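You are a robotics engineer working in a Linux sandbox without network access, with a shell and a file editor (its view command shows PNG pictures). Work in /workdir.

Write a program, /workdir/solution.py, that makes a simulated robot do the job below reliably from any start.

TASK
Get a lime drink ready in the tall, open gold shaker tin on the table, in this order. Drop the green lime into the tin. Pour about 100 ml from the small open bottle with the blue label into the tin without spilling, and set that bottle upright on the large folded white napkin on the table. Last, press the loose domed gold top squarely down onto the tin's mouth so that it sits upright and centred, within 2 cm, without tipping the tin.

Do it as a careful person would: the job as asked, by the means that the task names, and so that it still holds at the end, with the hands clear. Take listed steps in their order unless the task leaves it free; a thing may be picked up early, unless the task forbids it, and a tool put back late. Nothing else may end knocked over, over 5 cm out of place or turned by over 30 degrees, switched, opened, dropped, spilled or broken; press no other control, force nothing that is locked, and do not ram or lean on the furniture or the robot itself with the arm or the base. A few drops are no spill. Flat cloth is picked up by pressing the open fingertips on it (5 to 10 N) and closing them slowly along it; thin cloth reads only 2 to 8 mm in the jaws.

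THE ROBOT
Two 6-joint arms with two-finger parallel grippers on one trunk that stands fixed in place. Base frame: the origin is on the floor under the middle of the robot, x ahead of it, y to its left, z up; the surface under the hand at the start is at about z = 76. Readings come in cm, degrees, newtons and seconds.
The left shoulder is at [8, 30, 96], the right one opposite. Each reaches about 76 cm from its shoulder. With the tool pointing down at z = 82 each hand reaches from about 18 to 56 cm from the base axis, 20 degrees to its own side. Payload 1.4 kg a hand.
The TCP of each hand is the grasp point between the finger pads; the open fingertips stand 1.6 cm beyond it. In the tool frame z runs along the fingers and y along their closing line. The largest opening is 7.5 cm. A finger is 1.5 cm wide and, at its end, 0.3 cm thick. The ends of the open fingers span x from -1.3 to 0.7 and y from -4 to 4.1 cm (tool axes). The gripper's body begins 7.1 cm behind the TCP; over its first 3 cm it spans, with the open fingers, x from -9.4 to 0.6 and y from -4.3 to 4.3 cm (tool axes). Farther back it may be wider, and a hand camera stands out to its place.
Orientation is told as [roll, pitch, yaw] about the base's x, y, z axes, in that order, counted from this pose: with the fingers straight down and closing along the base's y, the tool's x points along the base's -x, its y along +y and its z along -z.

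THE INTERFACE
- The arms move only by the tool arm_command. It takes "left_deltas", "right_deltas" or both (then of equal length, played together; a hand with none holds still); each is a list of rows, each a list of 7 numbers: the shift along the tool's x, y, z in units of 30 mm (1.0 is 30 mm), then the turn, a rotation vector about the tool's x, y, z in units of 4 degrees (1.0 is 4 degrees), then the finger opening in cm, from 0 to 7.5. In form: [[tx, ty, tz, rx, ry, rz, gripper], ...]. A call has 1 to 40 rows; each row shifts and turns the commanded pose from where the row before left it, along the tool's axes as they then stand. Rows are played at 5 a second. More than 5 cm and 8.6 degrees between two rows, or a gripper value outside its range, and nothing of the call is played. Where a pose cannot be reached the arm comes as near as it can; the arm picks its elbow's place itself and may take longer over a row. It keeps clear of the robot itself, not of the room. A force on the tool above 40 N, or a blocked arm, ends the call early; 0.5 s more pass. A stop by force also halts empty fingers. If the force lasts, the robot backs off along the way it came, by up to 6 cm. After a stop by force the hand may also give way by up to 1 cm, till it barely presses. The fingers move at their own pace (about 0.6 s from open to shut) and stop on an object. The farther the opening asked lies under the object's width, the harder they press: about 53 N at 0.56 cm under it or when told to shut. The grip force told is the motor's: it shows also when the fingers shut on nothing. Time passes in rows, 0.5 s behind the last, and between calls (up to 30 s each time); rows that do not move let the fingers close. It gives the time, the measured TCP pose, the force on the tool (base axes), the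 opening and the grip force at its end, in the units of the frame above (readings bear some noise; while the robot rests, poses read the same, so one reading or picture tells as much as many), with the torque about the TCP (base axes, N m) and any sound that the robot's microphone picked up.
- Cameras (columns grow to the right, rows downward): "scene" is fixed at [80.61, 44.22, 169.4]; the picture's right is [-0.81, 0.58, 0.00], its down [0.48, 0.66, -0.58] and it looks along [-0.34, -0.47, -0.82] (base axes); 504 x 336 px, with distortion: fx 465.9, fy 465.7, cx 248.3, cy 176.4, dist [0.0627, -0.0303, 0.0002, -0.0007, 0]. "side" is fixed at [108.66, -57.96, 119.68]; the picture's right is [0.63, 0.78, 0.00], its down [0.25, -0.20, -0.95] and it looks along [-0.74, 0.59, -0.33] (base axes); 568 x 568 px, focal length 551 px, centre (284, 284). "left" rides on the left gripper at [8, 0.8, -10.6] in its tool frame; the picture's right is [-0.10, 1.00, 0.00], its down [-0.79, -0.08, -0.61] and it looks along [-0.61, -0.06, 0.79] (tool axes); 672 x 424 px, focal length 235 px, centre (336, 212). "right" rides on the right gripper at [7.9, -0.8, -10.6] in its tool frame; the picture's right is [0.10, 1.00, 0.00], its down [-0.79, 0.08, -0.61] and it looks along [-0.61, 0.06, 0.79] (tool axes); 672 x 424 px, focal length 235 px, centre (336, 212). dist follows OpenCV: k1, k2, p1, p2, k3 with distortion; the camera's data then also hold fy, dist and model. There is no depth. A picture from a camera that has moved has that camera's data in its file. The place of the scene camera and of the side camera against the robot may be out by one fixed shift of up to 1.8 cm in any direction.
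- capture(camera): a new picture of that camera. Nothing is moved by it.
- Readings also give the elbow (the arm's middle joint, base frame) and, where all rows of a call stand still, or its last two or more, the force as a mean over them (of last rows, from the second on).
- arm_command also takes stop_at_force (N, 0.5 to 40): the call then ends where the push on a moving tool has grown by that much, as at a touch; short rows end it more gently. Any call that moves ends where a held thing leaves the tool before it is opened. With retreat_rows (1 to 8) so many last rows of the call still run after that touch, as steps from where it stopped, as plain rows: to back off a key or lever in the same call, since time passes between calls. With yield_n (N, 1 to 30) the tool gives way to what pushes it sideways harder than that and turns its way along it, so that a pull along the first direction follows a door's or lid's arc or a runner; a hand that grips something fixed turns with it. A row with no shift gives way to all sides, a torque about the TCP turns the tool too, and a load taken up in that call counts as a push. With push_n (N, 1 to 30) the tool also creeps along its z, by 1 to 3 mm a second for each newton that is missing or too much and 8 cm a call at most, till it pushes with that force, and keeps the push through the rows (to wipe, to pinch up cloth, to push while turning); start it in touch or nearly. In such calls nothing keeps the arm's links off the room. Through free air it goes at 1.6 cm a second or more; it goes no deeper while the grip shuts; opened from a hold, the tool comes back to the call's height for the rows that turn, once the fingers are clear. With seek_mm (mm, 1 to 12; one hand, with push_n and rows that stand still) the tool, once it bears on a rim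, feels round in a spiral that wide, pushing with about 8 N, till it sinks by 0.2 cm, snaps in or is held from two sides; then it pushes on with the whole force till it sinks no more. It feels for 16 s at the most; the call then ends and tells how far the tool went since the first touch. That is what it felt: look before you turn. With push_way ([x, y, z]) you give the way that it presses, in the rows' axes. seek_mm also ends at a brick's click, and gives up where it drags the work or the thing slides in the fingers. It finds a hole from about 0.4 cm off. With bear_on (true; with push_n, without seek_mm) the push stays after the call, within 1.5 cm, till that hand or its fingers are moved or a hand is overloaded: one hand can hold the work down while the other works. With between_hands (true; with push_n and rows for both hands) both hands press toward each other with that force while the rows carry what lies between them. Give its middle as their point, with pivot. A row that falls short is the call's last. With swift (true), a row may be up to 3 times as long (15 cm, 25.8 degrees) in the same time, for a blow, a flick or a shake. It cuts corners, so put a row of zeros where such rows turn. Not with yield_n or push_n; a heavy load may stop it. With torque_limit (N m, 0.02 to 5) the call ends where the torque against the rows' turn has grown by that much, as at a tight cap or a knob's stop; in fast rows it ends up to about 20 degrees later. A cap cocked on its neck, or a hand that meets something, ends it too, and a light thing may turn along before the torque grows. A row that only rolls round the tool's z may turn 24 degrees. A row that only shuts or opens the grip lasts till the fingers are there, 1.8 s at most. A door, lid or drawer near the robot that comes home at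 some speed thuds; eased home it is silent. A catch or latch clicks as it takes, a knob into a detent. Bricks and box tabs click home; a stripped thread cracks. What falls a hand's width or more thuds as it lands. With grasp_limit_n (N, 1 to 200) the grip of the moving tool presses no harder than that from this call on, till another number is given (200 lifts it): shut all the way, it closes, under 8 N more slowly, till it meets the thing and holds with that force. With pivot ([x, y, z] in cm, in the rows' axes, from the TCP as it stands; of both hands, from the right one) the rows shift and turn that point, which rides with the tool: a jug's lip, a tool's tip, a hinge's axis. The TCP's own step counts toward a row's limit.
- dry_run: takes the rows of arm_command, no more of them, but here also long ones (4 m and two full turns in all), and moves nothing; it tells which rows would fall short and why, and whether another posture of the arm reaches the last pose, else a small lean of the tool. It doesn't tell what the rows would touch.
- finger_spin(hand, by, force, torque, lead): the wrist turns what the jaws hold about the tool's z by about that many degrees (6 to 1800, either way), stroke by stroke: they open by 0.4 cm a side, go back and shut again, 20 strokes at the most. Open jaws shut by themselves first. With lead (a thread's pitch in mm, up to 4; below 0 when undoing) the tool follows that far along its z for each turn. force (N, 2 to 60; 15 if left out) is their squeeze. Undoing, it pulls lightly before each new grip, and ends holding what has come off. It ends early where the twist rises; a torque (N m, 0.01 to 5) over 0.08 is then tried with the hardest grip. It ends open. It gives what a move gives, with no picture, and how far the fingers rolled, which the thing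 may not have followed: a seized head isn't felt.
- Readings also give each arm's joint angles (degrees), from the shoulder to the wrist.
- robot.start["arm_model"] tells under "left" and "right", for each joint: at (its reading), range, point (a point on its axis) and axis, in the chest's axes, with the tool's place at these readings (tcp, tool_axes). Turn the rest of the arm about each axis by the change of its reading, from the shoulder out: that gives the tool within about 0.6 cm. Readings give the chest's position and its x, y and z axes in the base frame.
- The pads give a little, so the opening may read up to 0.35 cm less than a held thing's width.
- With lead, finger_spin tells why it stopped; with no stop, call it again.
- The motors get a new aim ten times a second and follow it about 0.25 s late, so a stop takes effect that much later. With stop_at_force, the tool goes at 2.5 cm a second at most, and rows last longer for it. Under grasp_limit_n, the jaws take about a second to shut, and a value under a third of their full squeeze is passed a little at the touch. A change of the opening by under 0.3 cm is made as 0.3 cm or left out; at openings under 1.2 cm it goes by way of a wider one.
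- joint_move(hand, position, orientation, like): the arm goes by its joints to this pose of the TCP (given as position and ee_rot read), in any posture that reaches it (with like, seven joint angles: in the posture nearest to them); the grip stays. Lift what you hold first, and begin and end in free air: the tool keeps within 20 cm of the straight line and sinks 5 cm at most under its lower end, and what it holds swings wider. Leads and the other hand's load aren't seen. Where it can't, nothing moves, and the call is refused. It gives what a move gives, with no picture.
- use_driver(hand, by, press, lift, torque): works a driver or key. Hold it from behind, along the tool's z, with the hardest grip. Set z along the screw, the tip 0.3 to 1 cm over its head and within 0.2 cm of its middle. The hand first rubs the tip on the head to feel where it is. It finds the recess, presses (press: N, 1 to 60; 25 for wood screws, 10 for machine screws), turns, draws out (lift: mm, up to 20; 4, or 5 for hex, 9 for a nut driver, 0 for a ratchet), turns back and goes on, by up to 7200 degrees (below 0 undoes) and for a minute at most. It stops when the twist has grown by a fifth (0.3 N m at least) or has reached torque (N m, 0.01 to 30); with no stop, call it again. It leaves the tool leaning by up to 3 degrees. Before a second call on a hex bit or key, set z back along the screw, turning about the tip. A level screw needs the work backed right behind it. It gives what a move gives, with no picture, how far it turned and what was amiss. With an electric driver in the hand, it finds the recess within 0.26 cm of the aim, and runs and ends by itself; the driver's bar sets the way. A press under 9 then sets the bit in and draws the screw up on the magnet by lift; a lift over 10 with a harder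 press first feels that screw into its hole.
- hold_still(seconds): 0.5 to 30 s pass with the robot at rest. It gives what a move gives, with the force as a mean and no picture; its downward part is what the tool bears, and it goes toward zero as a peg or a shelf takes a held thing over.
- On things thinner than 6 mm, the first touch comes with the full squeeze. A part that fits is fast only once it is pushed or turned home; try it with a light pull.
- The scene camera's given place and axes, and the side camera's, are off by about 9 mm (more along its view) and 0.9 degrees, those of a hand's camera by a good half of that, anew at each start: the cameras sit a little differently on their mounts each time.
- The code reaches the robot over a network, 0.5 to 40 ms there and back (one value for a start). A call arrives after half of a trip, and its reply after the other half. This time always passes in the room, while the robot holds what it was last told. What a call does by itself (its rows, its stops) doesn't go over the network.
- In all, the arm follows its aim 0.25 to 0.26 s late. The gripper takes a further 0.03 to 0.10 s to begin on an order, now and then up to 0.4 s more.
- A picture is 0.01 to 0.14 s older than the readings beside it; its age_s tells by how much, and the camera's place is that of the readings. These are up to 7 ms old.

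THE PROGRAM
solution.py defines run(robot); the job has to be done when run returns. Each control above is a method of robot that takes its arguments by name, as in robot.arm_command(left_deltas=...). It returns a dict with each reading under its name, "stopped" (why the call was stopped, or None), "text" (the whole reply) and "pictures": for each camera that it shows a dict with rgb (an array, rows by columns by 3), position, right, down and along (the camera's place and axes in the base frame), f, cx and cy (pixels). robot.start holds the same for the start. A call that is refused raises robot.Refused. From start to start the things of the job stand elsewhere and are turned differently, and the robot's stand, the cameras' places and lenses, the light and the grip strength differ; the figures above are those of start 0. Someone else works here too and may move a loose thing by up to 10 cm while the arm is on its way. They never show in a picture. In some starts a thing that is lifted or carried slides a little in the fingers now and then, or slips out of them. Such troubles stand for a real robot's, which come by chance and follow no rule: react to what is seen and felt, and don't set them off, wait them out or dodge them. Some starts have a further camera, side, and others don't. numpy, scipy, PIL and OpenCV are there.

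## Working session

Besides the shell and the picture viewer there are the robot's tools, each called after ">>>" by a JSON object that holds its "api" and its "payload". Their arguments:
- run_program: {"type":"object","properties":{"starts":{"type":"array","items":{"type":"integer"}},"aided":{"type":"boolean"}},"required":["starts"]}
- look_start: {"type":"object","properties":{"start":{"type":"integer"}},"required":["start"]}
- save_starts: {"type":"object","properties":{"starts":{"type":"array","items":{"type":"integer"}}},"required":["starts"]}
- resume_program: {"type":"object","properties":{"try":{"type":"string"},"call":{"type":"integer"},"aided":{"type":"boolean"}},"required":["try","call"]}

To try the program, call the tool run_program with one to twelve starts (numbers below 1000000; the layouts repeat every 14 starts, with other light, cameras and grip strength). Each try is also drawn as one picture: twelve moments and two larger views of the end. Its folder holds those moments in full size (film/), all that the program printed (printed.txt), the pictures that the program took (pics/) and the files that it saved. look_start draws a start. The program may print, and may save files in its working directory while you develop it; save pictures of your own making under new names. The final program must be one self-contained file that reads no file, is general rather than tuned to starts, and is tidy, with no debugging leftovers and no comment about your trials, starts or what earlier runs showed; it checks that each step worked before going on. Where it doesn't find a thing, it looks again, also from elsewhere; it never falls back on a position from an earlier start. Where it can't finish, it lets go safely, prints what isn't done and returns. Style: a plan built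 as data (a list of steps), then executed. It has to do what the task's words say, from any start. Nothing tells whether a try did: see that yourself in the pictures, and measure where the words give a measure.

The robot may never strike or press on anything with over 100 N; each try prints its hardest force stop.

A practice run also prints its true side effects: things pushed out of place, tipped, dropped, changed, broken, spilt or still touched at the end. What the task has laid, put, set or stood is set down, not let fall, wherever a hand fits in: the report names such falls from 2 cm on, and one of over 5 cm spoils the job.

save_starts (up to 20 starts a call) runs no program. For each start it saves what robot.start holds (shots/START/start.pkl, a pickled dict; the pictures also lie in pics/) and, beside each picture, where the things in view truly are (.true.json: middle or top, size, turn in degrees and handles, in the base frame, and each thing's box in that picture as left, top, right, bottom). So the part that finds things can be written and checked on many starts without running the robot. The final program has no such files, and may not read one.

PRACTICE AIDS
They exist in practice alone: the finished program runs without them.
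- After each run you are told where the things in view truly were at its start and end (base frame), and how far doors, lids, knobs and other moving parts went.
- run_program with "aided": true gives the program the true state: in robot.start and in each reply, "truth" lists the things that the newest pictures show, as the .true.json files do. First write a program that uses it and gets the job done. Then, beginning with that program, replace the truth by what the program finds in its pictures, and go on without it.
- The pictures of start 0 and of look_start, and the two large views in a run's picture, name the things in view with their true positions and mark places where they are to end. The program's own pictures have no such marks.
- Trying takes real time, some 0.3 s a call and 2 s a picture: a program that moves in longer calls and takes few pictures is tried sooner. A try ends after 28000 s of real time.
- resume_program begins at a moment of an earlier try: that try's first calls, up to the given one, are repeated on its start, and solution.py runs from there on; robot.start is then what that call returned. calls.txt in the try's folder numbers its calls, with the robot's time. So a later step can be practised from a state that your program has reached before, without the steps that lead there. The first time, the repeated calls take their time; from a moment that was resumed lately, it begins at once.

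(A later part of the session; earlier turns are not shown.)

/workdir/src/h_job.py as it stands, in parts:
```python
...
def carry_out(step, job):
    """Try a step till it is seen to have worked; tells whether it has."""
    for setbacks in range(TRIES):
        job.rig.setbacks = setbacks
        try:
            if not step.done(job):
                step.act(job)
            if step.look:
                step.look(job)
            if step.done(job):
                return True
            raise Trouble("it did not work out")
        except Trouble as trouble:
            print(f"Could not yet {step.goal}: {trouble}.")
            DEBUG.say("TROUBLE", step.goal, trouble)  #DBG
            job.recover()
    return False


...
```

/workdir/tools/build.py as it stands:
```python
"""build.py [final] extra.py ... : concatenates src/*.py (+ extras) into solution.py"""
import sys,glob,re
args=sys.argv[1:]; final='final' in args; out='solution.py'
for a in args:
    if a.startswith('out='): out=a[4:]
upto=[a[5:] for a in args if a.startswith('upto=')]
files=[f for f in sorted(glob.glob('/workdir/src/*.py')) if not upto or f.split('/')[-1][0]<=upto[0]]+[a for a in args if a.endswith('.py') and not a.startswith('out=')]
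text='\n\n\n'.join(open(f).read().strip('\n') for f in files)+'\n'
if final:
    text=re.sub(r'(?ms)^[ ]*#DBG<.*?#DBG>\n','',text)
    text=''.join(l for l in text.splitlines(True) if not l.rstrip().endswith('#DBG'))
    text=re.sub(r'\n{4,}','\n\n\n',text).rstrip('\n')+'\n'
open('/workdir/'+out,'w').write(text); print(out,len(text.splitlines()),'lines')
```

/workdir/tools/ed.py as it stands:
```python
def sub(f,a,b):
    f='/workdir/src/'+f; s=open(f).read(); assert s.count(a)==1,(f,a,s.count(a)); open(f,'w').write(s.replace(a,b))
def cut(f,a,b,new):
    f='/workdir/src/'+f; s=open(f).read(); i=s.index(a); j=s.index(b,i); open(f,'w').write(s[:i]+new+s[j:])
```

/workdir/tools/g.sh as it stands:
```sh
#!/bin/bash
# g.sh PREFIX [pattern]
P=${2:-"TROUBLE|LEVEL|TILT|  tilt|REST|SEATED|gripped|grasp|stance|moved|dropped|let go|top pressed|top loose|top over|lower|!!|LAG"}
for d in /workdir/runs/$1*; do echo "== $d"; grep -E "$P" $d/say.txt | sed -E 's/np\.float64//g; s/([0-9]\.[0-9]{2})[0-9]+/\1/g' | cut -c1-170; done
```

```bash
cd /workdir; for s in 52 58; do echo == $s; grep -n -B7 -A3 TROUBLE runs/036_start$s/say.txt | sed -E 's/np\.float64//g; s/([0-9]\.[0-9]{2})[0-9]+/\1/g' | cut -c1-200; done; tools/g.sh 036 "LAG|SEATED|let go|top loose|dropped|moved" | cut -c1-150
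```

```text
== 52
41-[110.5] look 31 l tin[0.1 0.2 0. ] top[0.2 0.3 0.1] nap[ 0.3  0.1 -0.1] | 
42-[114.8] look 32 l tin[0.1 0.2 0. ] bot[ 0.3 -0.1  0. ] nap[ 0.3  0.1 -0.1] | bot 0.68/0.68 bot 0.67/0.67 bot 0.66/0.66 bot 0.68/0.68 bot 0.60/0.60
43-[120.8] look 33 r tin[0.1 0.2 0. ] nap[ 0.3  0.1 -0.1] | bot 0.41/0.62 bot 0.41/0.63 bot 0.41/0.62 bot 0.21/0.39
44-[120.8] look 34 l tin[0.1 0.2 0. ] top[0.2 0.3 0.1] nap[ 0.3  0.1 -0.1] | 
45-[125.7]     dropped bottle 90.1 0.0
46-[125.7] look 35 l tin[0.1 0.2 0. ] nap[ 0.3  0.1 -0.1] | bot 0.56/0.59 bot 0.65/0.71
47-[128.0] look 36 l tin[0.  0.2 0. ] nap[ 0.3  0.1 -0.1] | 
48:[132.3] TROUBLE pour 100 ml into the tin the bottle cannot be seen
49-[141.1] look 37 r tin[0.  0.2 0. ] bot[ 0.2 -0.   0. ] nap[ 0.3  0.1 -0.1] | top 0.19/0.38 bot 0.73/0.73 bot 0.74/0.74
50-[141.1] grasp bottle right 3 20 [-0.42 -0.02  0.91]
51-[147.3] look 38 r nap[ 0.3  0.1 -0.1] | tin 0.36/0.69 tin 0.37/0.71 tin 0.36/0.69 tin 0.37/0.71 tin 0.23/0.48
--
85-[266.4] look 61 r top[0.1 0.1 0.1] nap[ 0.1 -0.1 -0.1] bot[ 0.3  0.1 -0. ] | 
86-[266.4] look 62 r top[0.1 0.1 0.1] nap[ 0.1 -0.  -0.1] bot[ 0.3  0.1 -0. ] | 
87-[273.7] look 63 l tin[-0.1  0.1  0. ] top[0.1 0.1 0.1] nap[ 0.1 -0.1 -0.1] | bot 0.31/0.72 bot 0.32/0.73 bot 0.30/0.68 bot 0.15/0.34
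88-[273.7] grasp top left -23 40 [-0.82  0.35  0.45]
89-[277.6]     found top [54.99  0.3  76.  ] 0.88
90-[277.6] look 64 l tin[-0.1  0.1  0. ] nap[ 0.1 -0.1 -0.1] top[0.1 0.1 0.1] | top 0.00/0.00 top 0.00/0.00 bot 0.22/0.50 bot 0.25/0.56 bot 0.27/0.59
91-[277.6] look 65 r tin[-0.1  0.1  0. ] nap[ 0.1 -0.1 -0.1] | 
92:[277.6] TROUBLE press the top onto the tin the top is no longer where it was
93-[285.7] look 66 l tin[-0.1  0.1  0. ] nap[ 0.1 -0.1 -0.1] top[0.1 0.1 0.1] | bot 0.37/0.84 bot 0.37/0.82 bot 0.36/0.77 bot 0.38/0.81
94-[285.7] grasp top left -36 32 [-0.77  0.55  0.33]
95-[290.1] look 67 l tin[-0.1  0.1  0. ] nap[ 0.1 -0.1 -0.1] top[0.1 0.1 0.1] | bot 0.25/0.35 bot 0.25/0.40
== 58
65-[181.7] look 46 r tin[ 0.1 -0.  -0. ] top[-0.1  0.1  0.1] | 
66-[184.7] look 47 r tin[ 0.1 -0.  -0. ] top[-0.1  0.1  0.1] | 
67-[184.7] REST 102.76 None -0.28
68-[190.4] look 48 r  | nap 0.11/0.29
69-[190.4] look 49 l tin[ 0.1 -0.  -0. ] top[-0.1  0.1  0.1] | nap 0.14/0.37 nap 0.30/0.94 nap 0.29/0.59
70-[194.3]     moved napkin 102.9 3.8
71-[194.3] look 50 l tin[ 0.1 -0.  -0. ] nap[ 0.2 -0.4 -0.1] | nap 0.36/0.36
72:[198.0] TROUBLE stand the bottle on the napkin the napkin is no longer where it was
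73-[213.9] look 51 r  | nap 0.18/0.67 nap 0.11/0.26
74-[213.9] look 52 l tin[ 0.1 -0.  -0. ] top[-0.1  0.1  0.1] | nap 0.28/0.90 nap 0.31/0.61
75-[217.8] look 53 l tin[ 0.1 -0.  -0. ] nap[ 0.1 -0.3 -0.1] | 
--
85-[250.5] look 58 l tin[ 0.1 -0.  -0. ] top[-0.1  0.1  0.1] nap[ 0.1 -0.2 -0.1] | 
86-[250.5] grasp top left -12 40 [-0.87  0.19  0.45]
87-[254.6] look 59 l tin[ 0.1 -0.  -0. ] top[-0.1  0.1  0.1] nap[ 0.1 -0.2 -0.1] | 
88-[254.6] look 60 r tin[ 0.1 -0.1 -0. ] top[-0.1  0.1  0.1] nap[ 0.1 -0.1 -0.1] | 
89-[257.6]     found top [51.11 24.56 76.  ] 0.79
90-[257.6] look 61 l tin[ 0.1 -0.1 -0. ] nap[ 0.1 -0.1 -0.1] top[-0.1  0.1  0.1] | top 0.08/0.08 top 0.09/0.09 top 0.11/0.11 top 0.08/0.24
91-[257.6] look 62 r tin[ 0.1 -0.1 -0. ] nap[ 0.1 -0.1 -0.1] top[-0.   0.1  0.1] | 
92:[257.6] TROUBLE press the top onto the tin the top is no longer where it was
93-[264.6] look 63 l tin[ 0.1 -0.1 -0. ] nap[ 0.1 -0.1 -0.1] top[-0.1  0.1  0.1] | 
94-[264.6] grasp top left 3 40 [-0.89 -0.05  0.45]
95-[268.6] look 64 l tin[ 0.1 -0.1 -0. ] nap[ 0.1 -0.1 -0.1] top[-0.1  0.1  0.1] | bot 0.44/0.44
== /workdir/runs/036_start43
[138.8]     moved bottle 13.4 0.8
[237.1] let go bottle [64.43 -7.49 77.47] 1.1 ([64.2, -7.6, 84.8], 2, [76.6, 93.1])
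[337.4] top loose [ 0.04  0.18 -0.03] 0.24 ([43.5, -4.8, 93.8], 0, [89.2, 98.4])
[362.9] LAG restated [ 0.19 -0.56  0.81 -0.45 -0.22  0.09]
[366.1] SEATED [ 0.02 -0.04 -0.1 ] 0.72 ([43.4, -4.9, 93.8], 0, [89.2, 98.4]) ([43.4, -4.8, 83.1], 0, [76.0, 90.2])
== /workdir/runs/036_start44
[ 74.9]     moved lime 38.0 6.6
[112.5]     moved napkin 12.0 -0.3
[200.1] let go bottle [ 62.5  -15.57  77.33] 1.3 ([62.2, -15.7, 85.0], 8, [76.4, 93.5])
[307.9] top loose [ 0.11  0.22 -0.13] 0.68 ([42.9, -6.3, 93.8], 0, [89.2, 98.4])
[334.2] SEATED [-0.02 -0.1  -0.09] 0.52 ([42.8, -6.4, 93.8], 0, [89.2, 98.4]) ([42.9, -6.3, 83.1], 0, [76.0, 90.2])
== /workdir/runs/036_start52
[125.7]     dropped bottle 90.1 0.0
[255.8] let go bottle [ 67.7  -17.    76.73] 0.6 ([67.5, -16.8, 84.8], 1, [76.6, 92.9])
[376.0] top loose [ 0.06  0.2  -0.08] 0.39 ([46.2, -9.1, 93.8], 0, [89.2, 98.4])
[405.6] SEATED [-0.1   0.06 -0.14] 0.53 ([46.2, -9.1, 93.8], 0, [89.2, 98.4]) ([46.2, -9.1, 83.1], 0, [76.0, 90.2])
[409.7] LAG restated [ 0.01 -0.04  0.54 -0.5  -0.08 -0.08]
== /workdir/runs/036_start53
[ 73.1]     dropped tin 111.4 0.5
[ 73.1]     moved tin 426.3 1.2
[158.1]     dropped tin 55.7 0.6
[211.5] let go bottle [62.78 -8.77 76.71] 1.1 ([62.6, -8.8, 84.8], 1, [76.6, 92.9])
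[304.0] top loose [-0.03  0.1  -0.11] 1.04 ([48.1, -7.7, 93.8], 0, [89.2, 98.4])
[328.4] SEATED [-0.04 -0.15 -0.12] 0.93 ([48.1, -7.8, 93.8], 0, [89.2, 98.4]) ([48.1, -7.7, 83.1], 0, [76.0, 90.2])
== /workdir/runs/036_start54
[ 85.3]     moved lime 20.7 1.8
[115.8]     moved napkin 17.8 4.3
[231.2] let go bottle [ 68.14 -20.31  76.72] 0.8 ([68.0, -20.1, 84.8], 1, [76.6, 92.9])
[335.9] top loose [-0.11  0.21 -0.11] 1.71 ([63.9, -0.4, 93.8], 0, [89.2, 98.4])
[364.6] SEATED [-0.21 -0.04 -0.05] 0.93 ([63.9, -0.5, 93.8], 0, [89.2, 98.4]) ([63.9, -0.4, 83.1], 0, [76.0, 90.2])
== /workdir/runs/036_start55
[210.4] let go bottle [ 77.27 -19.49  77.73] 1.2 ([76.9, -19.6, 84.9], 3, [76.6, 93.1])
[270.2]     moved top 39.2 3.4
[299.7] top loose [-0.1   0.   -0.18] 0.63 ([54.8, -16.9, 93.8], 0, [89.2, 98.4])
[327.3] SEATED [ 0.07 -0.02 -0.19] 0.21 ([54.8, -16.9, 93.8], 0, [89.2, 98.4]) ([54.8, -16.9, 83.1], 0, [76.0, 90.2])
== /workdir/runs/036_start56
[  8.1]     moved lime 17.7 2.8
[ 79.0]     moved lime 23.6 3.4
[ 83.1]     moved lime 39.3 5.6
[221.4] let go bottle [ 63.38 -15.22  76.77] 1.2 ([63.3, -15.3, 84.8], 1, [76.6, 93.0])
[317.9] top loose [-0.15  0.13 -0.09] 0.78 ([62.6, 4.5, 93.8], 0, [89.2, 98.4])
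[334.6] LAG restated [ 0.1   0.44 -0.35  0.3  -0.2  -0.  ]
[342.7] SEATED [-0.09 -0.08 -0.09] 0.09 ([62.6, 4.5, 93.8], 0, [89.2, 98.4]) ([62.5, 4.5, 83.1], 0, [76.0, 90.2])
== /workdir/runs/036_start57
[ 64.5]     moved lime 24.7 10.5
[114.8]     moved bottle 15.9 0.8
[209.8] let go bottle [64.41 -7.58 76.83] 0.9 ([64.3, -7.4, 84.8], 0, [76.6, 92.9])
[307.7] top loose [-0.01  0.07 -0.07] 0.63 ([43.4, -4.9, 93.8], 0, [89.2, 98.4])
[336.9] SEATED [-0.01 -0.08 -0.1 ] 0.97 ([43.4, -4.9, 93.8], 0, [89.2, 98.4]) ([43.4, -4.8, 83.1], 0, [76.0, 90.2])
== /workdir/runs/036_start58
[ 77.3]     moved lime 23.2 3.6
[113.6]     moved napkin 14.9 -0.1
[134.6]     dropped napkin 76.4 1.7
[194.3]     moved napkin 102.9 3.8
[232.5] let go bottle [ 62.42 -15.95  76.69] 1.9 ([62.2, -16.1, 84.8], 2, [76.6, 93.1])
[298.6] LAG restated [-0.04  0.03  0.54 -0.27  0.49 -0.33]
[355.9] top loose [-0.08  0.19 -0.14] 0.56 ([42.9, -6.4, 93.8], 0, [89.2, 98.4])
[384.6] SEATED [-0.1   0.11 -0.18] 0.38 ([42.9, -6.4, 93.8], 0, [89.2, 98.4]) ([42.9, -6.4, 83.1], 0, [76.0, 90.2])
== /workdir/runs/036_start59
[ 69.6]     moved tin 2098.8 6.0
[ 82.8]     moved tin 506.6 2.9
[152.6]     dropped napkin 113.5 0.8
[206.1] LAG right [ 0.47 -0.49  1.09 -2.64 -0.94 -0.93]
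[225.5] let go bottle [ 68.35 -16.31  76.91] 0.9 ([68.4, -16.5, 84.8], 1, [76.6, 92.9])
[332.7] top loose [ 0.12  0.19 -0.09] 0.64 ([51.1, -9.8, 93.8], 0, [89.2, 98.4])
[358.9] SEATED [ 0.12  0.03 -0.16] 0.69 ([51.1, -9.8, 93.8], 0, [89.2, 98.4]) ([51.1, -9.7, 83.1], 0, [76.0, 90.2])
== /workdir/runs/036_start60
[224.3] let go bottle [ 73.21 -19.15  77.48] 1.1 ([72.5, -19.1, 84.9], 6, [76.5, 93.4])
[319.9] top loose [ 0.11  0.23 -0.08] 1.17 ([48.0, -4.9, 93.8], 0, [89.2, 98.4])
[344.2] SEATED [-0.1  -0.02 -0.06] 1.58 ([48.0, -5.0, 93.8], 0, [89.2, 98.4]) ([48.0, -4.9, 83.1], 0, [76.0, 90.2])
== /workdir/runs/036_start61
[223.4] let go bottle [ 72.07 -14.57  77.36] 1.0 ([72.1, -14.5, 84.8], 3, [76.6, 93.1])
[317.7] top loose [-0.19  0.22 -0.04] 1.31 ([59.2, 4.1, 93.8], 0, [89.2, 98.4])
[346.4] SEATED [-0.38  0.03 -0.  ] 0.93 ([59.2, 4.1, 93.8], 0, [89.2, 98.4]) ([59.3, 4.1, 83.1], 0, [76.0, 90.2])
```

```bash
cd /workdir; python3 - <<'E'
import sys; sys.path.insert(0,'tools')
from ed import *
sub('h_job.py','''        except Trouble as trouble:
            print(f"Could not yet''','''        except (Trouble, np.linalg.LinAlgError, job.rig.robot.Refused) as trouble:
            print(f"Could not yet''')
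E
rm -rf src_bak3; cp -r src src_bak3; python3 tools/build.py dev/dbg.py; df -h /workdir | tail -1
```

```text
solution.py 1875 lines
/dev/vda        252G   14G   68G  18% /
```

>>> {"api": "run_program", "payload": {"starts": [62,63,64,65,66,67,68,69,70,71,72,73], "aided": true}}

```text
start 62: the program ran to its end; ended at 344 s after 209 calls; force stops 0; side effects: none; picture: runs/037_start62/film.png
truly, at the start (base frame, cm): lime middle [43.6, 9.6, 78.3], turned 62.0 degrees; cocktail shaker middle [45.1, -11.6, 83.1], turned 1.0 degrees; soda water bottle middle [55.7, -10.6, 84.1], turned -56.0 degrees; folded napkin middle [76.6, -17.2, 76.3], turned 11.0 degrees; shaker top middle [56.3, 19.4, 80.6], turned 120.0 degrees; dip dish middle [72.0, -41.0, 78.0], turned -90.0 degrees; record brush middle [74.0, 25.0, 77.1], turned -98.0 degrees; coaster middle [74.0, 39.0, 76.3], turned -80.0 degrees; coaster middle [74.0, 51.0, 76.3], turned -90.0 degrees; tumbler middle [73.0, -56.0, 80.6], turned -90.0 degrees
truly, at the end (base frame, cm): lime middle [45.0, -11.7, 79.1], turned -42.0 degrees; cocktail shaker middle [45.1, -11.6, 83.1], turned 1.0 degrees; soda water bottle middle [74.9, -17.9, 84.7], turned -137.0 degrees; folded napkin middle [76.6, -17.2, 76.3], turned 11.0 degrees; shaker top middle [45.1, -11.7, 93.8], turned 42.0 degrees
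truly, parts that move: middle table drawer slides from 0 (shut) to 330 (open) mm: 0 at the start, 0 to 0 on the way, 0 at the end; left table drawer slides from 0 (shut) to 330 (open) mm: 0 at the start, 0 to 0 on the way, 0 at the end
About 96 of 198 ml have been poured.
The drink is ready.

start 63: the program ran to its end; ended at 334 s after 212 calls; force stops 0; side effects: none; picture: runs/037_start63/film.png
truly, at the start (base frame, cm): lime middle [50.9, 13.1, 78.3], turned -98.0 degrees; cocktail shaker middle [44.9, 0.5, 83.1], turned -84.0 degrees; soda water bottle middle [51.2, -24.8, 84.1], turned 70.0 degrees; folded napkin middle [70.4, -10.9, 76.3], turned 62.0 degrees; shaker top middle [65.3, 8.6, 80.6], turned -88.0 degrees; dip dish middle [67.0, -36.0, 78.0], turned -90.0 degrees; record brush middle [69.0, 30.0, 77.1], turned -98.0 degrees; coaster middle [69.0, 44.0, 76.3], turned -80.0 degrees; tumbler middle [68.0, -51.0, 80.6], turned -90.0 degrees; coaster middle [69.0, 56.0, 76.3], turned -90.0 degrees; wine glass middle [81.0, -46.0, 86.2], turned -90.0 degrees; foil capsule middle [81.9, -17.9, 97.9], turned 90.0 degrees
truly, at the end (base frame, cm): lime middle [44.9, 0.4, 79.4], turned -96.0 degrees; cocktail shaker middle [44.9, 0.5, 83.1], turned -84.0 degrees; soda water bottle middle [69.6, -11.1, 84.7], turned 79.0 degrees; folded napkin middle [70.4, -10.9, 76.3], turned 62.0 degrees; shaker top middle [44.8, 0.4, 93.8], turned -103.0 degrees
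truly, parts that move: middle table drawer slides from 0 (shut) to 330 (open) mm: 0 at the start, 0 to 0 on the way, 0 at the end
About 100 of 163 ml have been poured.
The drink is ready.

start 64: the program ran to its end; ended at 337 s after 217 calls; force stops 0; side effects: none; picture: runs/037_start64/film.png
truly, at the start (base frame, cm): lime middle [42.8, 4.9, 78.3], turned 28.0 degrees; cocktail shaker middle [52.0, 5.0, 83.1], turned -90.0 degrees; soda water bottle middle [42.1, -16.6, 84.1], turned 48.0 degrees; folded napkin middle [70.5, -3.1, 76.3], turned -164.0 degrees; shaker top middle [53.4, 26.3, 80.6], turned -127.0 degrees; dip dish middle [67.0, -31.0, 78.0], turned -90.0 degrees; record brush middle [69.0, 35.0, 77.1], turned -98.0 degrees; tumbler middle [68.0, -46.0, 80.6], turned -90.0 degrees; coaster middle [69.0, 49.0, 76.3], turned -80.0 degrees; wine glass middle [81.0, -41.0, 86.2], turned -90.0 degrees; coaster middle [69.0, 61.0, 76.3], turned -90.0 degrees
truly, at the end (base frame, cm): lime middle [52.0, 5.0, 79.5], turned 1.0 degrees; cocktail shaker middle [52.0, 5.0, 83.1], turned -90.0 degrees; soda water bottle middle [69.6, -3.4, 84.7], turned 60.0 degrees; folded napkin middle [70.5, -3.1, 76.3], turned -164.0 degrees; shaker top middle [52.0, 4.9, 93.8], turned -150.0 degrees
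truly, parts that move: middle table drawer slides from 0 (shut) to 330 (open) mm: 0 at the start, 0 to 0 on the way, 0 at the end
About 101 of 201 ml have been poured.
The drink is ready.

start 65: the program ran to its end; ended at 345 s after 215 calls; force stops 0; side effects: none; picture: runs/037_start65/film.png
truly, at the start (base frame, cm): lime middle [48.7, 18.7, 78.3], turned -115.0 degrees; cocktail shaker middle [54.8, -2.7, 83.1], turned 158.0 degrees; soda water bottle middle [44.9, -18.0, 84.1], turned -142.0 degrees; folded napkin middle [74.2, -13.9, 76.3], turned 125.0 degrees; shaker top middle [62.0, 14.1, 80.6], turned 2.0 degrees; dip dish middle [72.0, -36.0, 78.0], turned -90.0 degrees; record brush middle [74.0, 30.0, 77.1], turned -98.0 degrees; coaster middle [74.0, 44.0, 76.3], turned -80.0 degrees; tumbler middle [73.0, -51.0, 80.6], turned -90.0 degrees; coaster middle [74.0, 56.0, 76.3], turned -90.0 degrees
truly, at the end (base frame, cm): lime middle [54.8, -3.0, 78.9], turned -38.0 degrees; cocktail shaker middle [54.9, -2.9, 83.1], turned 157.0 degrees; soda water bottle middle [73.2, -13.9, 84.7], turned -150.0 degrees; folded napkin middle [74.2, -13.9, 76.3], turned 125.0 degrees; shaker top middle [54.9, -2.9, 93.8], turned -19.0 degrees
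truly, parts that move: middle table drawer slides from 0 (shut) to 330 (open) mm: 0 at the start, 0 to 0 on the way, 0 at the end; left table drawer slides from 0 (shut) to 330 (open) mm: 0 at the start, 0 to 0 on the way, 0 at the end
About 99 of 159 ml have been poured.
The drink is ready.

start 66: the program ran to its end; ended at 338 s after 213 calls; force stops 0; side effects: none; picture: runs/037_start66/film.png
truly, at the start (base frame, cm): lime middle [42.8, 10.6, 78.3], turned 100.0 degrees; cocktail shaker middle [46.1, -9.0, 83.1], turned 79.0 degrees; soda water bottle middle [46.1, -24.6, 84.1], turned 159.0 degrees; folded napkin middle [68.6, -16.6, 76.3], turned -133.0 degrees; shaker top middle [57.7, 7.8, 80.6], turned -123.0 degrees; record brush middle [69.0, 25.0, 77.1], turned -98.0 degrees; coaster middle [69.0, 39.0, 76.3], turned -80.0 degrees; coaster middle [69.0, 51.0, 76.3], turned -90.0 degrees; dip dish middle [67.0, -41.0, 78.0], turned -90.0 degrees; middle table drawer middle [56.3, -5.0, 63.9], slid to 0.0 (shut 0.0, open 33.0)
truly, at the end (base frame, cm): lime middle [46.3, -8.9, 78.9], turned 160.0 degrees; cocktail shaker middle [46.2, -9.0, 83.1], turned 79.0 degrees; soda water bottle middle [67.3, -16.9, 84.7], turned 174.0 degrees; folded napkin middle [68.6, -16.6, 76.3], turned -133.0 degrees; shaker top middle [46.2, -9.1, 93.8], turned -145.0 degrees
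truly, parts that move: middle table drawer slides from 0 (shut) to 330 (open) mm: 0 at the start, 0 to 0 on the way, 0 at the end
About 100 of 199 ml have been poured.
The drink is ready.

start 67: the program ran to its end; ended at 731 s after 450 calls; force stops 0; side effects: none; picture: runs/037_start67/film.png
truly, at the start (base frame, cm): lime middle [41.0, 21.6, 78.3], turned 139.0 degrees; cocktail shaker middle [45.5, 0.6, 83.1], turned -18.0 degrees; soda water bottle middle [39.6, -24.8, 84.1], turned -121.0 degrees; folded napkin middle [63.7, -8.5, 76.3], turned -147.0 degrees; shaker top middle [62.9, 10.5, 80.6], turned -78.0 degrees; record brush middle [69.0, 30.0, 77.1], turned -98.0 degrees; coaster middle [69.0, 44.0, 76.3], turned -80.0 degrees; dip dish middle [67.0, -36.0, 78.0], turned -90.0 degrees; coaster middle [69.0, 56.0, 76.3], turned -90.0 degrees; middle table drawer middle [56.3, 0.0, 63.9], slid to 0.0 (shut 0.0, open 33.0); tumbler middle [68.0, -51.0, 80.6], turned -90.0 degrees
truly, at the end (base frame, cm): lime middle [44.3, -4.5, 79.6], turned 171.0 degrees; cocktail shaker middle [44.2, -4.8, 83.1], turned -18.0 degrees; soda water bottle middle [63.4, -8.6, 84.7], turned -130.0 degrees; folded napkin middle [63.7, -8.5, 76.3], turned -147.0 degrees; shaker top middle [44.2, -4.8, 93.8], turned -94.0 degrees
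truly, parts that move: middle table drawer slides from 0 (shut) to 330 (open) mm: 0 at the start, 0 to 0 on the way, 0 at the end
About 104 of 193 ml have been poured.
Could not yet press the top onto the tin: it did not work out.
Could not yet press the top onto the tin: the top cannot be found.
Could not yet press the top onto the tin: the fallen top and the top cannot be found.
The drink is ready.

start 68: the program ran to its end; ended at 371 s after 230 calls; force stops 0; side effects: none; picture: runs/037_start68/film.png
truly, at the start (base frame, cm): lime middle [47.6, 23.5, 78.3], turned 35.0 degrees; cocktail shaker middle [63.9, -0.4, 83.1], turned -165.0 degrees; soda water bottle middle [49.5, -4.2, 84.1], turned 161.0 degrees; folded napkin middle [69.0, -20.0, 76.3], turned -90.0 degrees; shaker top middle [66.0, 14.2, 80.6], turned 142.0 degrees; dip dish middle [72.0, -36.0, 78.0], turned -90.0 degrees; record brush middle [74.0, 30.0, 77.1], turned -98.0 degrees; coaster middle [74.0, 44.0, 76.3], turned -80.0 degrees; tumbler middle [73.0, -51.0, 80.6], turned -90.0 degrees; right table drawer middle [61.3, -58.7, 63.9], slid to 0.0 (shut 0.0, open 33.0); coaster middle [74.0, 56.0, 76.3], turned -90.0 degrees
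truly, at the end (base frame, cm): lime middle [63.9, -0.4, 79.7], turned -28.0 degrees; cocktail shaker middle [63.8, -0.5, 83.1], turned -165.0 degrees; soda water bottle middle [68.4, -20.0, 84.7], turned 139.0 degrees; folded napkin middle [69.0, -20.0, 76.3], turned -90.0 degrees; shaker top middle [63.8, -0.5, 93.8], turned 131.0 degrees
truly, parts that move: right table drawer slides from 0 (shut) to 330 (open) mm: 0 at the start, 0 to 0 on the way, 0 at the end; middle table drawer slides from 0 (shut) to 330 (open) mm: 0 at the start, 0 to 0 on the way, 0 at the end; left table drawer slides from 0 (shut) to 330 (open) mm: 0 at the start, 0 to 0 on the way, 0 at the end
About 104 of 179 ml have been poured.
Could not yet press the top onto the tin: the top is no longer where it was.
The drink is ready.

start 69: the program ran to its end; ended at 354 s after 218 calls; force stops 0; side effects: none; picture: runs/037_start69/film.png
truly, at the start (base frame, cm): lime middle [46.3, 1.1, 78.3], turned -50.0 degrees; cocktail shaker middle [54.8, -16.9, 83.1], turned -38.0 degrees; soda water bottle middle [54.6, -33.0, 84.1], turned 8.0 degrees; folded napkin middle [78.1, -19.0, 76.3], turned 83.0 degrees; shaker top middle [51.1, 18.5, 80.6], turned 154.0 degrees; dip dish middle [72.0, -41.0, 78.0], turned -90.0 degrees; record brush middle [74.0, 25.0, 77.1], turned -98.0 degrees; coaster middle [74.0, 39.0, 76.3], turned -80.0 degrees; tumbler middle [73.0, -56.0, 80.6], turned -90.0 degrees
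truly, at the end (base frame, cm): lime middle [54.8, -17.0, 79.5], turned -54.0 degrees; cocktail shaker middle [54.8, -17.0, 83.1], turned -38.0 degrees; soda water bottle middle [77.8, -18.9, 84.7], turned 39.0 degrees; folded napkin middle [78.1, -19.0, 76.3], turned 83.0 degrees; shaker top middle [54.8, -17.1, 93.8], turned 118.0 degrees
truly, parts that move: middle table drawer slides from 0 (shut) to 330 (open) mm: 0 at the start, 0 to 0 on the way, 0 at the end; right table drawer slides from 0 (shut) to 330 (open) mm: 0 at the start, 0 to 0 on the way, 0 at the end; left table drawer slides from 0 (shut) to 330 (open) mm: 0 at the start, 0 to 0 on the way, 0 at the end
About 100 of 153 ml have been poured.
The drink is ready.

start 70: the program ran to its end; ended at 337 s after 215 calls; force stops 0; side effects: none; picture: runs/037_start70/film.png
truly, at the start (base frame, cm): lime middle [51.0, 6.4, 78.3], turned 76.0 degrees; cocktail shaker middle [62.5, 4.5, 83.1], turned 108.0 degrees; soda water bottle middle [48.7, -12.5, 84.1], turned 171.0 degrees; folded napkin middle [64.0, -15.0, 76.3], turned -90.0 degrees; shaker top middle [44.0, 29.8, 80.6], turned -12.0 degrees; dip dish middle [67.0, -31.0, 78.0], turned -90.0 degrees; record brush middle [69.0, 35.0, 77.1], turned -98.0 degrees; tumbler middle [68.0, -46.0, 80.6], turned -90.0 degrees; coaster middle [69.0, 49.0, 76.3], turned -80.0 degrees; wine glass middle [81.0, -41.0, 86.2], turned -90.0 degrees; coaster middle [69.0, 61.0, 76.3], turned -90.0 degrees
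truly, at the end (base frame, cm): lime middle [62.6, 4.5, 79.6], turned 41.0 degrees; cocktail shaker middle [62.6, 4.4, 83.1], turned 108.0 degrees; soda water bottle middle [63.2, -15.2, 84.7], turned 159.0 degrees; folded napkin middle [64.0, -15.0, 76.3], turned -90.0 degrees; shaker top middle [62.7, 4.4, 93.8], turned -39.0 degrees
truly, parts that move: middle table drawer slides from 0 (shut) to 330 (open) mm: 0 at the start, 0 to 0 on the way, 0 at the end
About 101 of 195 ml have been poured.
The drink is ready.

start 71: the program ran to its end; ended at 378 s after 225 calls; force stops 0; side effects: none; picture: runs/037_start71/film.png
truly, at the start (base frame, cm): lime middle [34.3, 17.2, 78.3], turned -102.0 degrees; cocktail shaker middle [43.4, -4.8, 83.1], turned 151.0 degrees; soda water bottle middle [32.1, -24.5, 84.1], turned 22.0 degrees; folded napkin middle [65.0, -7.2, 76.3], turned 102.0 degrees; shaker top middle [48.9, 22.8, 80.6], turned -60.0 degrees; dip dish middle [62.0, -36.0, 78.0], turned -90.0 degrees; record brush middle [64.0, 30.0, 77.1], turned -98.0 degrees; coaster middle [64.0, 44.0, 76.3], turned -80.0 degrees; tumbler middle [63.0, -51.0, 80.6], turned -90.0 degrees; coaster middle [64.0, 56.0, 76.3], turned -90.0 degrees; left table drawer middle [51.3, 58.7, 63.9], slid to 0.0 (shut 0.0, open 33.0); wine glass middle [76.0, -46.0, 86.2], turned -90.0 degrees; foil capsule middle [76.9, -17.9, 97.9], turned 90.0 degrees; middle table drawer middle [51.3, 0.0, 63.9], slid to 0.0 (shut 0.0, open 33.0); screw cap middle [77.1, -10.3, 90.0], turned 90.0 degrees; whisky bottle middle [83.5, 26.5, 91.1], turned -102.0 degrees
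truly, at the end (base frame, cm): lime middle [47.2, -10.4, 79.7], turned -46.0 degrees; cocktail shaker middle [47.4, -10.3, 83.1], turned 148.0 degrees; soda water bottle middle [63.9, -7.3, 84.7], turned 20.0 degrees; folded napkin middle [65.0, -7.2, 76.3], turned 102.0 degrees; shaker top middle [47.5, -10.3, 93.8], turned -92.0 degrees; screw cap middle [76.2, -17.9, 112.7], turned 90.0 degrees
truly, parts that move: left table drawer slides from 0 (shut) to 330 (open) mm: 0 at the start, 0 to 0 on the way, 0 at the end; middle table drawer slides from 0 (shut) to 330 (open) mm: 0 at the start, 0 to 0 on the way, 0 at the end
About 101 of 155 ml have been poured.
The drink is ready.

start 72: the program ran to its end; ended at 329 s after 211 calls; force stops 0; side effects: none; picture: runs/037_start72/film.png
truly, at the start (base frame, cm): lime middle [48.1, 10.6, 78.3], turned 39.0 degrees; cocktail shaker middle [42.9, -6.3, 83.1], turned -60.0 degrees; soda water bottle middle [35.4, -18.2, 84.1], turned -72.0 degrees; folded napkin middle [63.0, -15.3, 76.3], turned -70.0 degrees; shaker top middle [44.4, 21.7, 80.6], turned -83.0 degrees; dip dish middle [62.0, -41.0, 78.0], turned -90.0 degrees; record brush middle [64.0, 25.0, 77.1], turned -98.0 degrees; coaster middle [64.0, 39.0, 76.3], turned -80.0 degrees; coaster middle [64.0, 51.0, 76.3], turned -90.0 degrees; tumbler middle [63.0, -56.0, 80.6], turned -90.0 degrees; middle table drawer middle [51.3, -5.0, 63.9], slid to 0.0 (shut 0.0, open 33.0); foil capsule middle [76.9, -22.9, 97.9], turned 90.0 degrees; screw cap middle [77.1, -15.3, 90.0], turned 90.0 degrees; wine glass middle [76.0, -51.0, 86.2], turned -90.0 degrees; right table drawer middle [51.3, -63.7, 63.9], slid to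 0.0 (shut 0.0, open 33.0); whisky bottle middle [83.0, 33.5, 94.3], turned -80.0 degrees
truly, at the end (base frame, cm): lime middle [42.9, -6.3, 79.7], turned 13.0 degrees; cocktail shaker middle [42.9, -6.3, 83.1], turned -60.0 degrees; soda water bottle middle [62.4, -15.7, 84.7], turned -119.0 degrees; folded napkin middle [63.0, -15.3, 76.3], turned -70.0 degrees; shaker top middle [42.9, -6.4, 93.8], turned -115.0 degrees; screw cap middle [76.2, -22.9, 112.7], turned 90.0 degrees
truly, parts that move: middle table drawer slides from 0 (shut) to 330 (open) mm: 0 at the start, 0 to 0 on the way, 0 at the end; right table drawer slides from 0 (shut) to 330 (open) mm: 0 at the start, 0 to 0 on the way, 0 at the end
About 97 of 209 ml have been poured.
The drink is ready.

start 73: the program ran to its end; ended at 341 s after 217 calls; force stops 0; side effects: none; picture: runs/037_start73/film.png
truly, at the start (base frame, cm): lime middle [34.5, -2.9, 78.3], turned -127.0 degrees; cocktail shaker middle [51.3, -0.1, 83.1], turned 19.0 degrees; soda water bottle middle [41.5, -19.2, 84.1], turned -164.0 degrees; folded napkin middle [69.2, -16.1, 76.3], turned 85.0 degrees; shaker top middle [50.4, 22.4, 80.6], turned 180.0 degrees; dip dish middle [62.0, -36.0, 78.0], turned -90.0 degrees; record brush middle [64.0, 30.0, 77.1], turned -98.0 degrees; coaster middle [64.0, 44.0, 76.3], turned -80.0 degrees; tumbler middle [63.0, -51.0, 80.6], turned -90.0 degrees; coaster middle [64.0, 56.0, 76.3], turned -90.0 degrees; left table drawer middle [51.3, 58.7, 63.9], slid to 0.0 (shut 0.0, open 33.0); wine glass middle [76.0, -46.0, 86.2], turned -90.0 degrees; foil capsule middle [76.9, -17.9, 97.9], turned 90.0 degrees; middle table drawer middle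 [51.3, 0.0, 63.9], slid to 0.0 (shut 0.0, open 33.0); screw cap middle [77.1, -10.3, 90.0], turned 90.0 degrees; whisky bottle middle [83.5, 26.5, 91.1], turned -102.0 degrees
truly, at the end (base frame, cm): lime middle [51.3, 0.0, 79.8], turned -153.0 degrees; cocktail shaker middle [51.4, -0.1, 83.1], turned 19.0 degrees; soda water bottle middle [68.4, -16.3, 84.7], turned 157.0 degrees; folded napkin middle [69.2, -16.1, 76.3], turned 85.0 degrees; shaker top middle [51.4, -0.2, 93.8], turned 158.0 degrees
truly, parts that move: left table drawer slides from 0 (shut) to 330 (open) mm: 0 at the start, 0 to 0 on the way, 0 at the end; middle table drawer slides from 0 (shut) to 330 (open) mm: 0 at the start, 0 to 0 on the way, 0 at the end
About 111 of 177 ml have been poured.
The drink is ready.
```

```bash
cd /workdir; grep -n -A75 "top loose" runs/037_start67/say.txt | sed -E 's/np\.float64//g; s/([0-9]\.[0-9]{2})[0-9]+/\1/g' | cut -c1-210 | head -130
```

```text
110:[295.4] top loose [-0.12  0.13 -0.15] 1.28 ([44.2, -4.8, 93.8], 0, [89.2, 98.4])
111-[299.3] top pressed [0.   0.   2.34] 6.85 [-1.9, 1.4, 2.4]
112-[300.4] top pressed [0.   0.   4.67] 6.85 [-0.7, 3.0, 4.3]
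113-[301.6] top pressed [0. 0. 0.] 6.85 [-3.7, 3.2, 0.9]
114-[302.5] top pressed ([44.3, -4.8, 93.8], 0, [89.2, 98.4]) ([44.2, -4.7, 83.1], 0, [76.0, 90.2])
115-[313.3] look 79 r tin[ 0.  -0.1 -0. ] bot[ 0.2 -0.1  0.1] top[-0.4 -0.6  0.1] | top 0.28/0.54 nap 0.28/0.93 nap 0.33/1.00 nap 0.16/0.59 bot 0.63/0.63 bot 0.65/0.65 bot 0.51/0.51 bot 0.53/0.53
116-[319.5] look 80 l nap[ 0.2  0.  -0.1] tin[ 0.  -0.1 -0. ] bot[ 0.2 -0.1  0.1] | top 0.38/0.74 top 0.37/0.70 bot 0.48/0.56 bot 0.49/0.57 bot 0.21/0.27
117-[322.0] look 81 l nap[ 0.2 -0.  -0.1] tin[ 0.1 -0.1 -0. ] bot[ 0.2 -0.1  0.2] top[ 0.2 -0.2 -0. ] | bot 0.64/0.73 bot 0.63/0.72
118-[322.0] SEATED [ 0.01 -0.02 -0.16] 4.09 ([44.3, -4.8, 93.8], 0, [89.2, 98.4]) ([44.2, -4.7, 83.1], 0, [76.0, 90.2])
119-[322.0] TROUBLE press the top onto the tin it did not work out
120-[327.3] look 82 r nap[ 0.2 -0.  -0.1] bot[ 0.1 -0.1  0.2] | tin 0.36/0.68 tin 0.34/0.67 tin 0.35/0.69 tin 0.18/0.36 top 0.30/0.71 top 0.30/0.71 top 0.08/0.24
121-[329.5] look 83 r nap[ 0.2 -0.  -0.1] tin[ 0.  -0.1 -0. ] bot[ 0.2 -0.1  0.2] | top 0.29/0.58 top 0.29/0.58 nap 0.40/0.73 nap 0.41/0.75
122-[329.5] look 84 l nap[ 0.2 -0.  -0.1] tin[ 0.  -0.1 -0. ] | top 0.13/0.44 top 0.13/0.44
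123-[333.2] look 85 l nap[ 0.2 -0.  -0.1] tin[-0.  -0.1 -0. ] | top 0.23/0.44 top 0.26/0.26 top 0.13/0.29 top 0.15/0.50
124-[333.2] look 86 r nap[ 0.2 -0.  -0.1] tin[-0.  -0.1 -0. ] | top 0.34/0.34
125-[336.7] look 87 l nap[ 0.2 -0.  -0.1] tin[-0.  -0.1 -0. ] | top 0.17/0.17 top 0.17/0.29 top 0.24/0.54
126-[341.6] look 88 r nap[ 0.2 -0.  -0.1] tin[-0.  -0.1 -0. ] | top 0.30/0.33 top 0.15/0.27 top 0.33/0.59
127-[346.4] look 89 l nap[ 0.2 -0.  -0.1] tin[-0.  -0.1 -0. ] | top 0.09/0.23 top 0.23/0.23 bot 0.23/0.39
128-[351.2] look 90 r nap[ 0.2 -0.  -0.1] tin[-0.  -0.1 -0. ] bot[ 0.2 -0.1  0.2] | top 0.21/0.55 top 0.22/0.41 top 0.26/0.38 top 0.22/0.73
129-[356.4] look 91 l nap[ 0.2 -0.  -0.1] bot[ 0.2 -0.2  0.2] | top 0.12/0.35 top 0.23/0.23 top 0.13/0.24
130-[362.2] look 92 r nap[ 0.2 -0.  -0.1] bot[ 0.2 -0.2  0.2] | top 0.10/0.24 top 0.08/0.17 top 0.23/0.23 top 0.27/0.87 bot 0.74/0.74 bot 0.74/0.74
131-[367.8] look 93 l nap[ 0.2 -0.  -0.1] tin[-0.  -0.1 -0. ] | top 0.17/0.24 top 0.25/0.87
132-[373.2] look 94 r nap[ 0.2 -0.  -0.1] tin[-0.  -0.1 -0. ] | top 0.22/0.44 top 0.28/0.62
133-[379.1] look 95 l nap[ 0.2 -0.  -0.1] tin[-0.  -0.1 -0. ] | top 0.19/0.40 top 0.15/0.29 top 0.46/0.86
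134-[385.4] look 96 r tin[-0.  -0.1 -0. ] | top 0.15/0.26 top 0.26/0.26 top 0.33/0.61 bot 0.17/0.47 bot 0.20/0.56
135-[391.6] look 97 l nap[ 0.2 -0.  -0.1] tin[-0.  -0.1 -0. ] | top 0.04/0.10
136-[397.5] look 98 r nap[ 0.2 -0.  -0.1] tin[-0.  -0.1 -0. ] bot[ 0.2 -0.2  0.2] | top 0.27/0.56 top 0.15/0.53 bot 0.61/0.61 bot 0.61/0.61 bot 0.60/0.60
137-[400.5] TROUBLE press the top onto the tin the top cannot be found
138-[400.5] look 99 l nap[ 0.2 -0.  -0.1] tin[-0.  -0.1 -0. ] | fal 0.14/0.35 fal 0.25/0.52 fal 0.31/0.31 top 0.13/0.28 top 0.25/0.25
139-[400.5] look 100 r nap[ 0.2 -0.  -0.1] tin[-0.  -0.1 -0. ] | top 0.34/0.34
140-[406.3] look 101 l nap[ 0.2 -0.  -0.1] tin[-0.  -0.1 -0. ] | fal 0.13/0.13 fal 0.19/0.50 top 0.19/0.19 top 0.18/0.34 top 0.19/0.30 top 0.20/0.42
141-[412.4] look 102 r nap[ 0.2 -0.  -0.1] tin[-0.  -0.1 -0. ] | fal 0.42/0.42 fal 0.37/0.37 top 0.30/0.31 top 0.08/0.24 top 0.31/0.62
142-[418.3] look 103 l nap[ 0.2 -0.  -0.1] tin[-0.  -0.1 -0. ] | fal 0.19/0.67 fal 0.17/0.50 fal 0.37/0.52 top 0.15/0.57 top 0.09/0.25 top 0.21/0.21 bot 0.24/0.37
143-[424.1] look 104 r nap[ 0.2 -0.  -0.1] tin[-0.  -0.1 -0. ] bot[ 0.2 -0.2  0.2] | fal 0.29/0.56 fal 0.20/0.43 top 0.17/0.56 top 0.17/0.35 top 0.24/0.37 top 0.21/0.69
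144-[430.5] look 105 l nap[ 0.2 -0.  -0.1] bot[ 0.2 -0.2  0.2] | fal 0.27/0.59 fal 0.25/0.55 fal 0.16/0.16 top 0.23/0.23 top 0.16/0.50 top 0.12/0.26 top 0.17/0.64
145-[437.1] look 106 r nap[ 0.2 -0.  -0.1] bot[ 0.2 -0.2  0.2] | fal 0.33/0.46 fal 0.22/0.24 fal 0.21/0.32 top 0.10/0.17 top 0.25/0.25 top 0.10/0.20 top 0.24/0.71
146-[443.6] look 107 l nap[ 0.2 -0.  -0.1] tin[-0.  -0.1 -0. ] | fal 0.18/0.34 fal 0.28/0.55 fal 0.33/0.33 top 0.17/0.26 top 0.27/0.88
147-[450.4] look 108 r nap[ 0.2 -0.  -0.1] tin[-0.  -0.1 -0. ] | fal 0.26/0.43 fal 0.24/0.50 top 0.28/0.56 top 0.20/0.37 top 0.26/0.58
148-[457.4] look 109 l nap[ 0.2 -0.1 -0.1] tin[-0.  -0.1 -0. ] | fal 0.18/0.45 fal 0.26/0.26 top 0.17/0.36 top 0.13/0.25 top 0.22/0.22 top 0.46/0.86 bot 0.32/0.47
149-[464.7] look 110 r tin[-0.  -0.1 -0. ] | fal 0.44/0.44 fal 0.33/0.33 top 0.17/0.28 top 0.25/0.25 top 0.17/0.35 top 0.31/0.59 bot 0.20/0.58
150-[472.0] look 111 l nap[ 0.2 -0.1 -0.1] tin[-0.  -0.1 -0. ] | fal 0.42/0.81 fal 0.25/0.25 top 0.11/0.35 top 0.06/0.15
151-[478.8] look 112 r nap[ 0.2 -0.1 -0.1] tin[-0.  -0.1 -0. ] bot[ 0.2 -0.2  0.2] | fal 0.25/0.64 fal 0.24/0.71 fal 0.20/0.48 top 0.22/0.46 top 0.13/0.44 top 0.27/0.52 bot 0.64/0.64 bot 0.65/0.65 bot 0.60/0.60
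152-[483.0] TROUBLE press the top onto the tin the fallen top and the top cannot be found
153-[483.0] look 113 l nap[ 0.2 -0.1 -0.1] tin[-0.  -0.1 -0. ] | fal 0.23/0.52 fal 0.26/0.26 fal 0.14/0.33 top 0.23/0.23 top 0.13/0.28
154-[483.0] look 114 r nap[ 0.2 -0.1 -0.1] tin[-0.  -0.1 -0. ] | fal 0.33/0.33
155-[488.9] look 115 l nap[ 0.2 -0.  -0.1] tin[-0.  -0.1 -0. ] | fal 0.13/0.13 fal 0.27/0.27 top 0.19/0.19 top 0.20/0.38 top 0.30/0.62
156-[495.1] look 116 r nap[ 0.2 -0.1 -0.1] tin[-0.  -0.1 -0. ] | fal 0.44/0.44 fal 0.20/0.40 top 0.30/0.30 top 0.09/0.23 top 0.25/0.48
157-[501.0] look 117 l nap[ 0.2 -0.1 -0.1] tin[-0.  -0.1 -0. ] | fal 0.21/0.69 fal 0.20/0.67 fal 0.34/0.47 top 0.08/0.19 bot 0.21/0.30
158-[506.8] look 118 r nap[ 0.2 -0.1 -0.1] tin[-0.  -0.1 -0. ] bot[ 0.2 -0.2  0.2] | fal 0.23/0.46 fal 0.18/0.39 fal 0.16/0.36 top 0.17/0.53 top 0.22/0.48 top 0.21/0.69
159-[513.1] look 119 l nap[ 0.2 -0.1 -0.1] bot[ 0.2 -0.2  0.2] | fal 0.31/0.65 fal 0.33/0.62 fal 0.19/0.19 top 0.22/0.22 top 0.14/0.41 top 0.12/0.25 top 0.17/0.64
160-[519.8] look 120 r nap[ 0.2 -0.1 -0.1] bot[ 0.2 -0.2  0.2] | fal 0.34/0.42 fal 0.31/0.36 fal 0.29/0.44 top 0.14/0.24 top 0.21/0.21 top 0.16/0.21 top 0.27/0.81 bot 0.73/0.73 bot 0.72/0.72
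161-[526.2] look 121 l nap[ 0.2 -0.1 -0.1] tin[-0.  -0.1 -0. ] | fal 0.24/0.46 fal 0.25/0.52 fal 0.11/0.19 top 0.19/0.22 top 0.07/0.27 top 0.27/0.88
162-[532.9] look 122 r nap[ 0.2 -0.1 -0.1] tin[-0.  -0.1 -0. ] | fal 0.15/0.40 fal 0.22/0.52 top 0.22/0.44 top 0.17/0.24 top 0.26/0.58
163-[539.9]     found top [44.23 -4.84 89.15] 0.51
164-[539.9] look 123 l nap[ 0.2 -0.1 -0.1] tin[-0.  -0.1 -0. ] top[ 0.  -0.3  0. ] | fal 0.24/0.59 fal 0.30/0.30 top 0.19/0.40 top 0.13/0.25 bot 0.29/0.43
165-[544.3] find top Counter({'napkin': 11, 'tin': 9, 'bottle': 3, 'top': 1})
166-[546.6] look 124 r nap[ 0.2 -0.1 -0.1] tin[-0.  -0.1 -0. ] bot[ 0.2 -0.1  0.2] | top 0.27/0.58 top 0.24/0.48
167-[548.8] look 125 r nap[ 0.2 -0.1 -0.1] bot[ 0.2 -0.2  0.2] | tin 0.37/0.73 tin 0.32/0.65 tin 0.31/0.63 tin 0.17/0.35 tin 0.09/0.17 top 0.29/0.65 top 0.29/0.65 top 0.15/0.30
168-[548.8] look 126 l nap[ 0.2 -0.1 -0.1] tin[-0.  -0.1 -0. ] | top 0.15/0.57 top 0.15/0.57
169-[551.9] look 127 l nap[ 0.2 -0.1 -0.1] tin[-0.  -0.1 -0. ] | top 0.25/0.48 top 0.23/0.23 top 0.15/0.33 top 0.15/0.57
170-[551.9] look 128 r nap[ 0.2 -0.1 -0.1] tin[-0.  -0.1 -0. ] | top 0.31/0.31
171-[555.3] look 129 l nap[ 0.2 -0.1 -0.1] tin[-0.  -0.1 -0. ] | top 0.19/0.19 top 0.15/0.28 top 0.28/0.58
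172-[560.2] look 130 r nap[ 0.2 -0.1 -0.1] tin[-0.  -0.1 -0. ] | top 0.30/0.31 top 0.13/0.23 top 0.35/0.64
173-[565.0] look 131 l nap[ 0.2 -0.1 -0.1] tin[-0.  -0.1 -0. ] | top 0.11/0.29 top 0.14/0.14 bot 0.26/0.40
174-[569.8] look 132 r nap[ 0.2 -0.1 -0.1] tin[-0.  -0.1 -0. ] bot[ 0.2 -0.1  0.2] | top 0.21/0.61 top 0.19/0.29 top 0.20/0.41 top 0.21/0.73
175-[575.0] look 133 l nap[ 0.2 -0.1 -0.1] bot[ 0.2 -0.1  0.2] | top 0.25/0.25 top 0.12/0.33 top 0.15/0.32 top 0.19/0.67
176-[580.8] look 134 r nap[ 0.2 -0.1 -0.1] bot[ 0.2 -0.1  0.2] | top 0.16/0.28 top 0.21/0.21 top 0.10/0.20 top 0.29/0.88 bot 0.69/0.69 bot 0.68/0.68 bot 0.68/0.68 bot 0.69/0.69
177-[586.5] look 135 l nap[ 0.2 -0.1 -0.1] tin[-0.  -0.1 -0. ] | top 0.17/0.19 top 0.07/0.27 top 0.19/0.62
178-[592.0] look 136 r nap[ 0.2 -0.1 -0.1] tin[-0.  -0.1 -0. ] | top 0.09/0.22 top 0.26/0.67
179-[597.9]     found top [44.08 -4.91 89.16] 0.5
180-[597.9] look 137 l nap[ 0.2 -0.1 -0.1] tin[-0.  -0.1 -0. ] top[ 0.  -0.3  0. ] | top 0.13/0.27 top 0.19/0.40 bot 0.31/0.45
181-[601.4] grasp top right 43 50 [-0.58 -0.55  0.6 ]
182-[605.1] look 138 r nap[ 0.2 -0.1 -0.1] tin[-0.  -0.1 -0. ] bot[ 0.2 -0.1  0.2] | top 0.21/0.41 top 0.23/0.43
183-[605.1] look 139 l nap[ 0.2 -0.1 -0.1] tin[-0.  -0.1 -0. ] | 
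184-[608.4] look 140 l nap[ 0.2 -0.1 -0.1] tin[-0.  -0.1 -0. ] top[ 0.1 -0.2  0. ] | 
185-[613.4] look 141 r nap[ 0.2 -0.1 -0.1] tin[-0.  -0.1 -0. ] bot[ 0.2 -0.2  0.2] | top 0.31/0.57 top 0.29/0.54
--
214:[701.5] top loose [ 0.02 -0.14 -0.08] 0.92 ([44.3, -4.7, 93.8], 0, [89.2, 98.4])
215-[705.3] top pressed [0.   0.   3.41] 4.68 [-1.4, -0.9, 3.8]
216-[706.4] top pressed [0.   0.   6.83] 4.68 [-0.5, -1.9, 6.1]
217-[707.5] top pressed [0. 0. 0.] 4.68 [-3.1, -2.3, -0.3]
218-[708.5] top pressed ([44.3, -4.7, 93.8], 0, [89.2, 98.5]) ([44.2, -4.7, 83.1], 0, [76.0, 90.2])
219-[719.5] look 165 r nap[ 0.2 -0.  -0.1] tin[ 0.  0. -0.] bot[ 0.2 -0.1  0.2] | top 0.35/0.61 top 0.32/0.57 bot 0.66/0.66 bot 0.64/0.64 bot 0.50/0.50 bot 0.31/0.41
220-[721.9] look 166 r nap[ 0.2 -0.  -0.1] tin[ 0.1  0.1 -0. ] bot[ 0.2 -0.1  0.2] top[-0.  -0.1  0.2] | 
221-[727.4] look 167 l nap[ 0.2 -0.  -0.1] tin[ 0.1  0.  -0. ] bot[ 0.2 -0.1  0.2] top[ 0.  -0.   0.1] | bot 0.53/0.63 bot 0.53/0.62 bot 0.22/0.28
222-[727.4] SEATED [-0.07 -0.02 -0.05] 0.32 ([44.2, -4.8, 93.8], 0, [89.2, 98.4]) ([44.2, -4.8, 83.1], 0, [76.0, 90.2])
```

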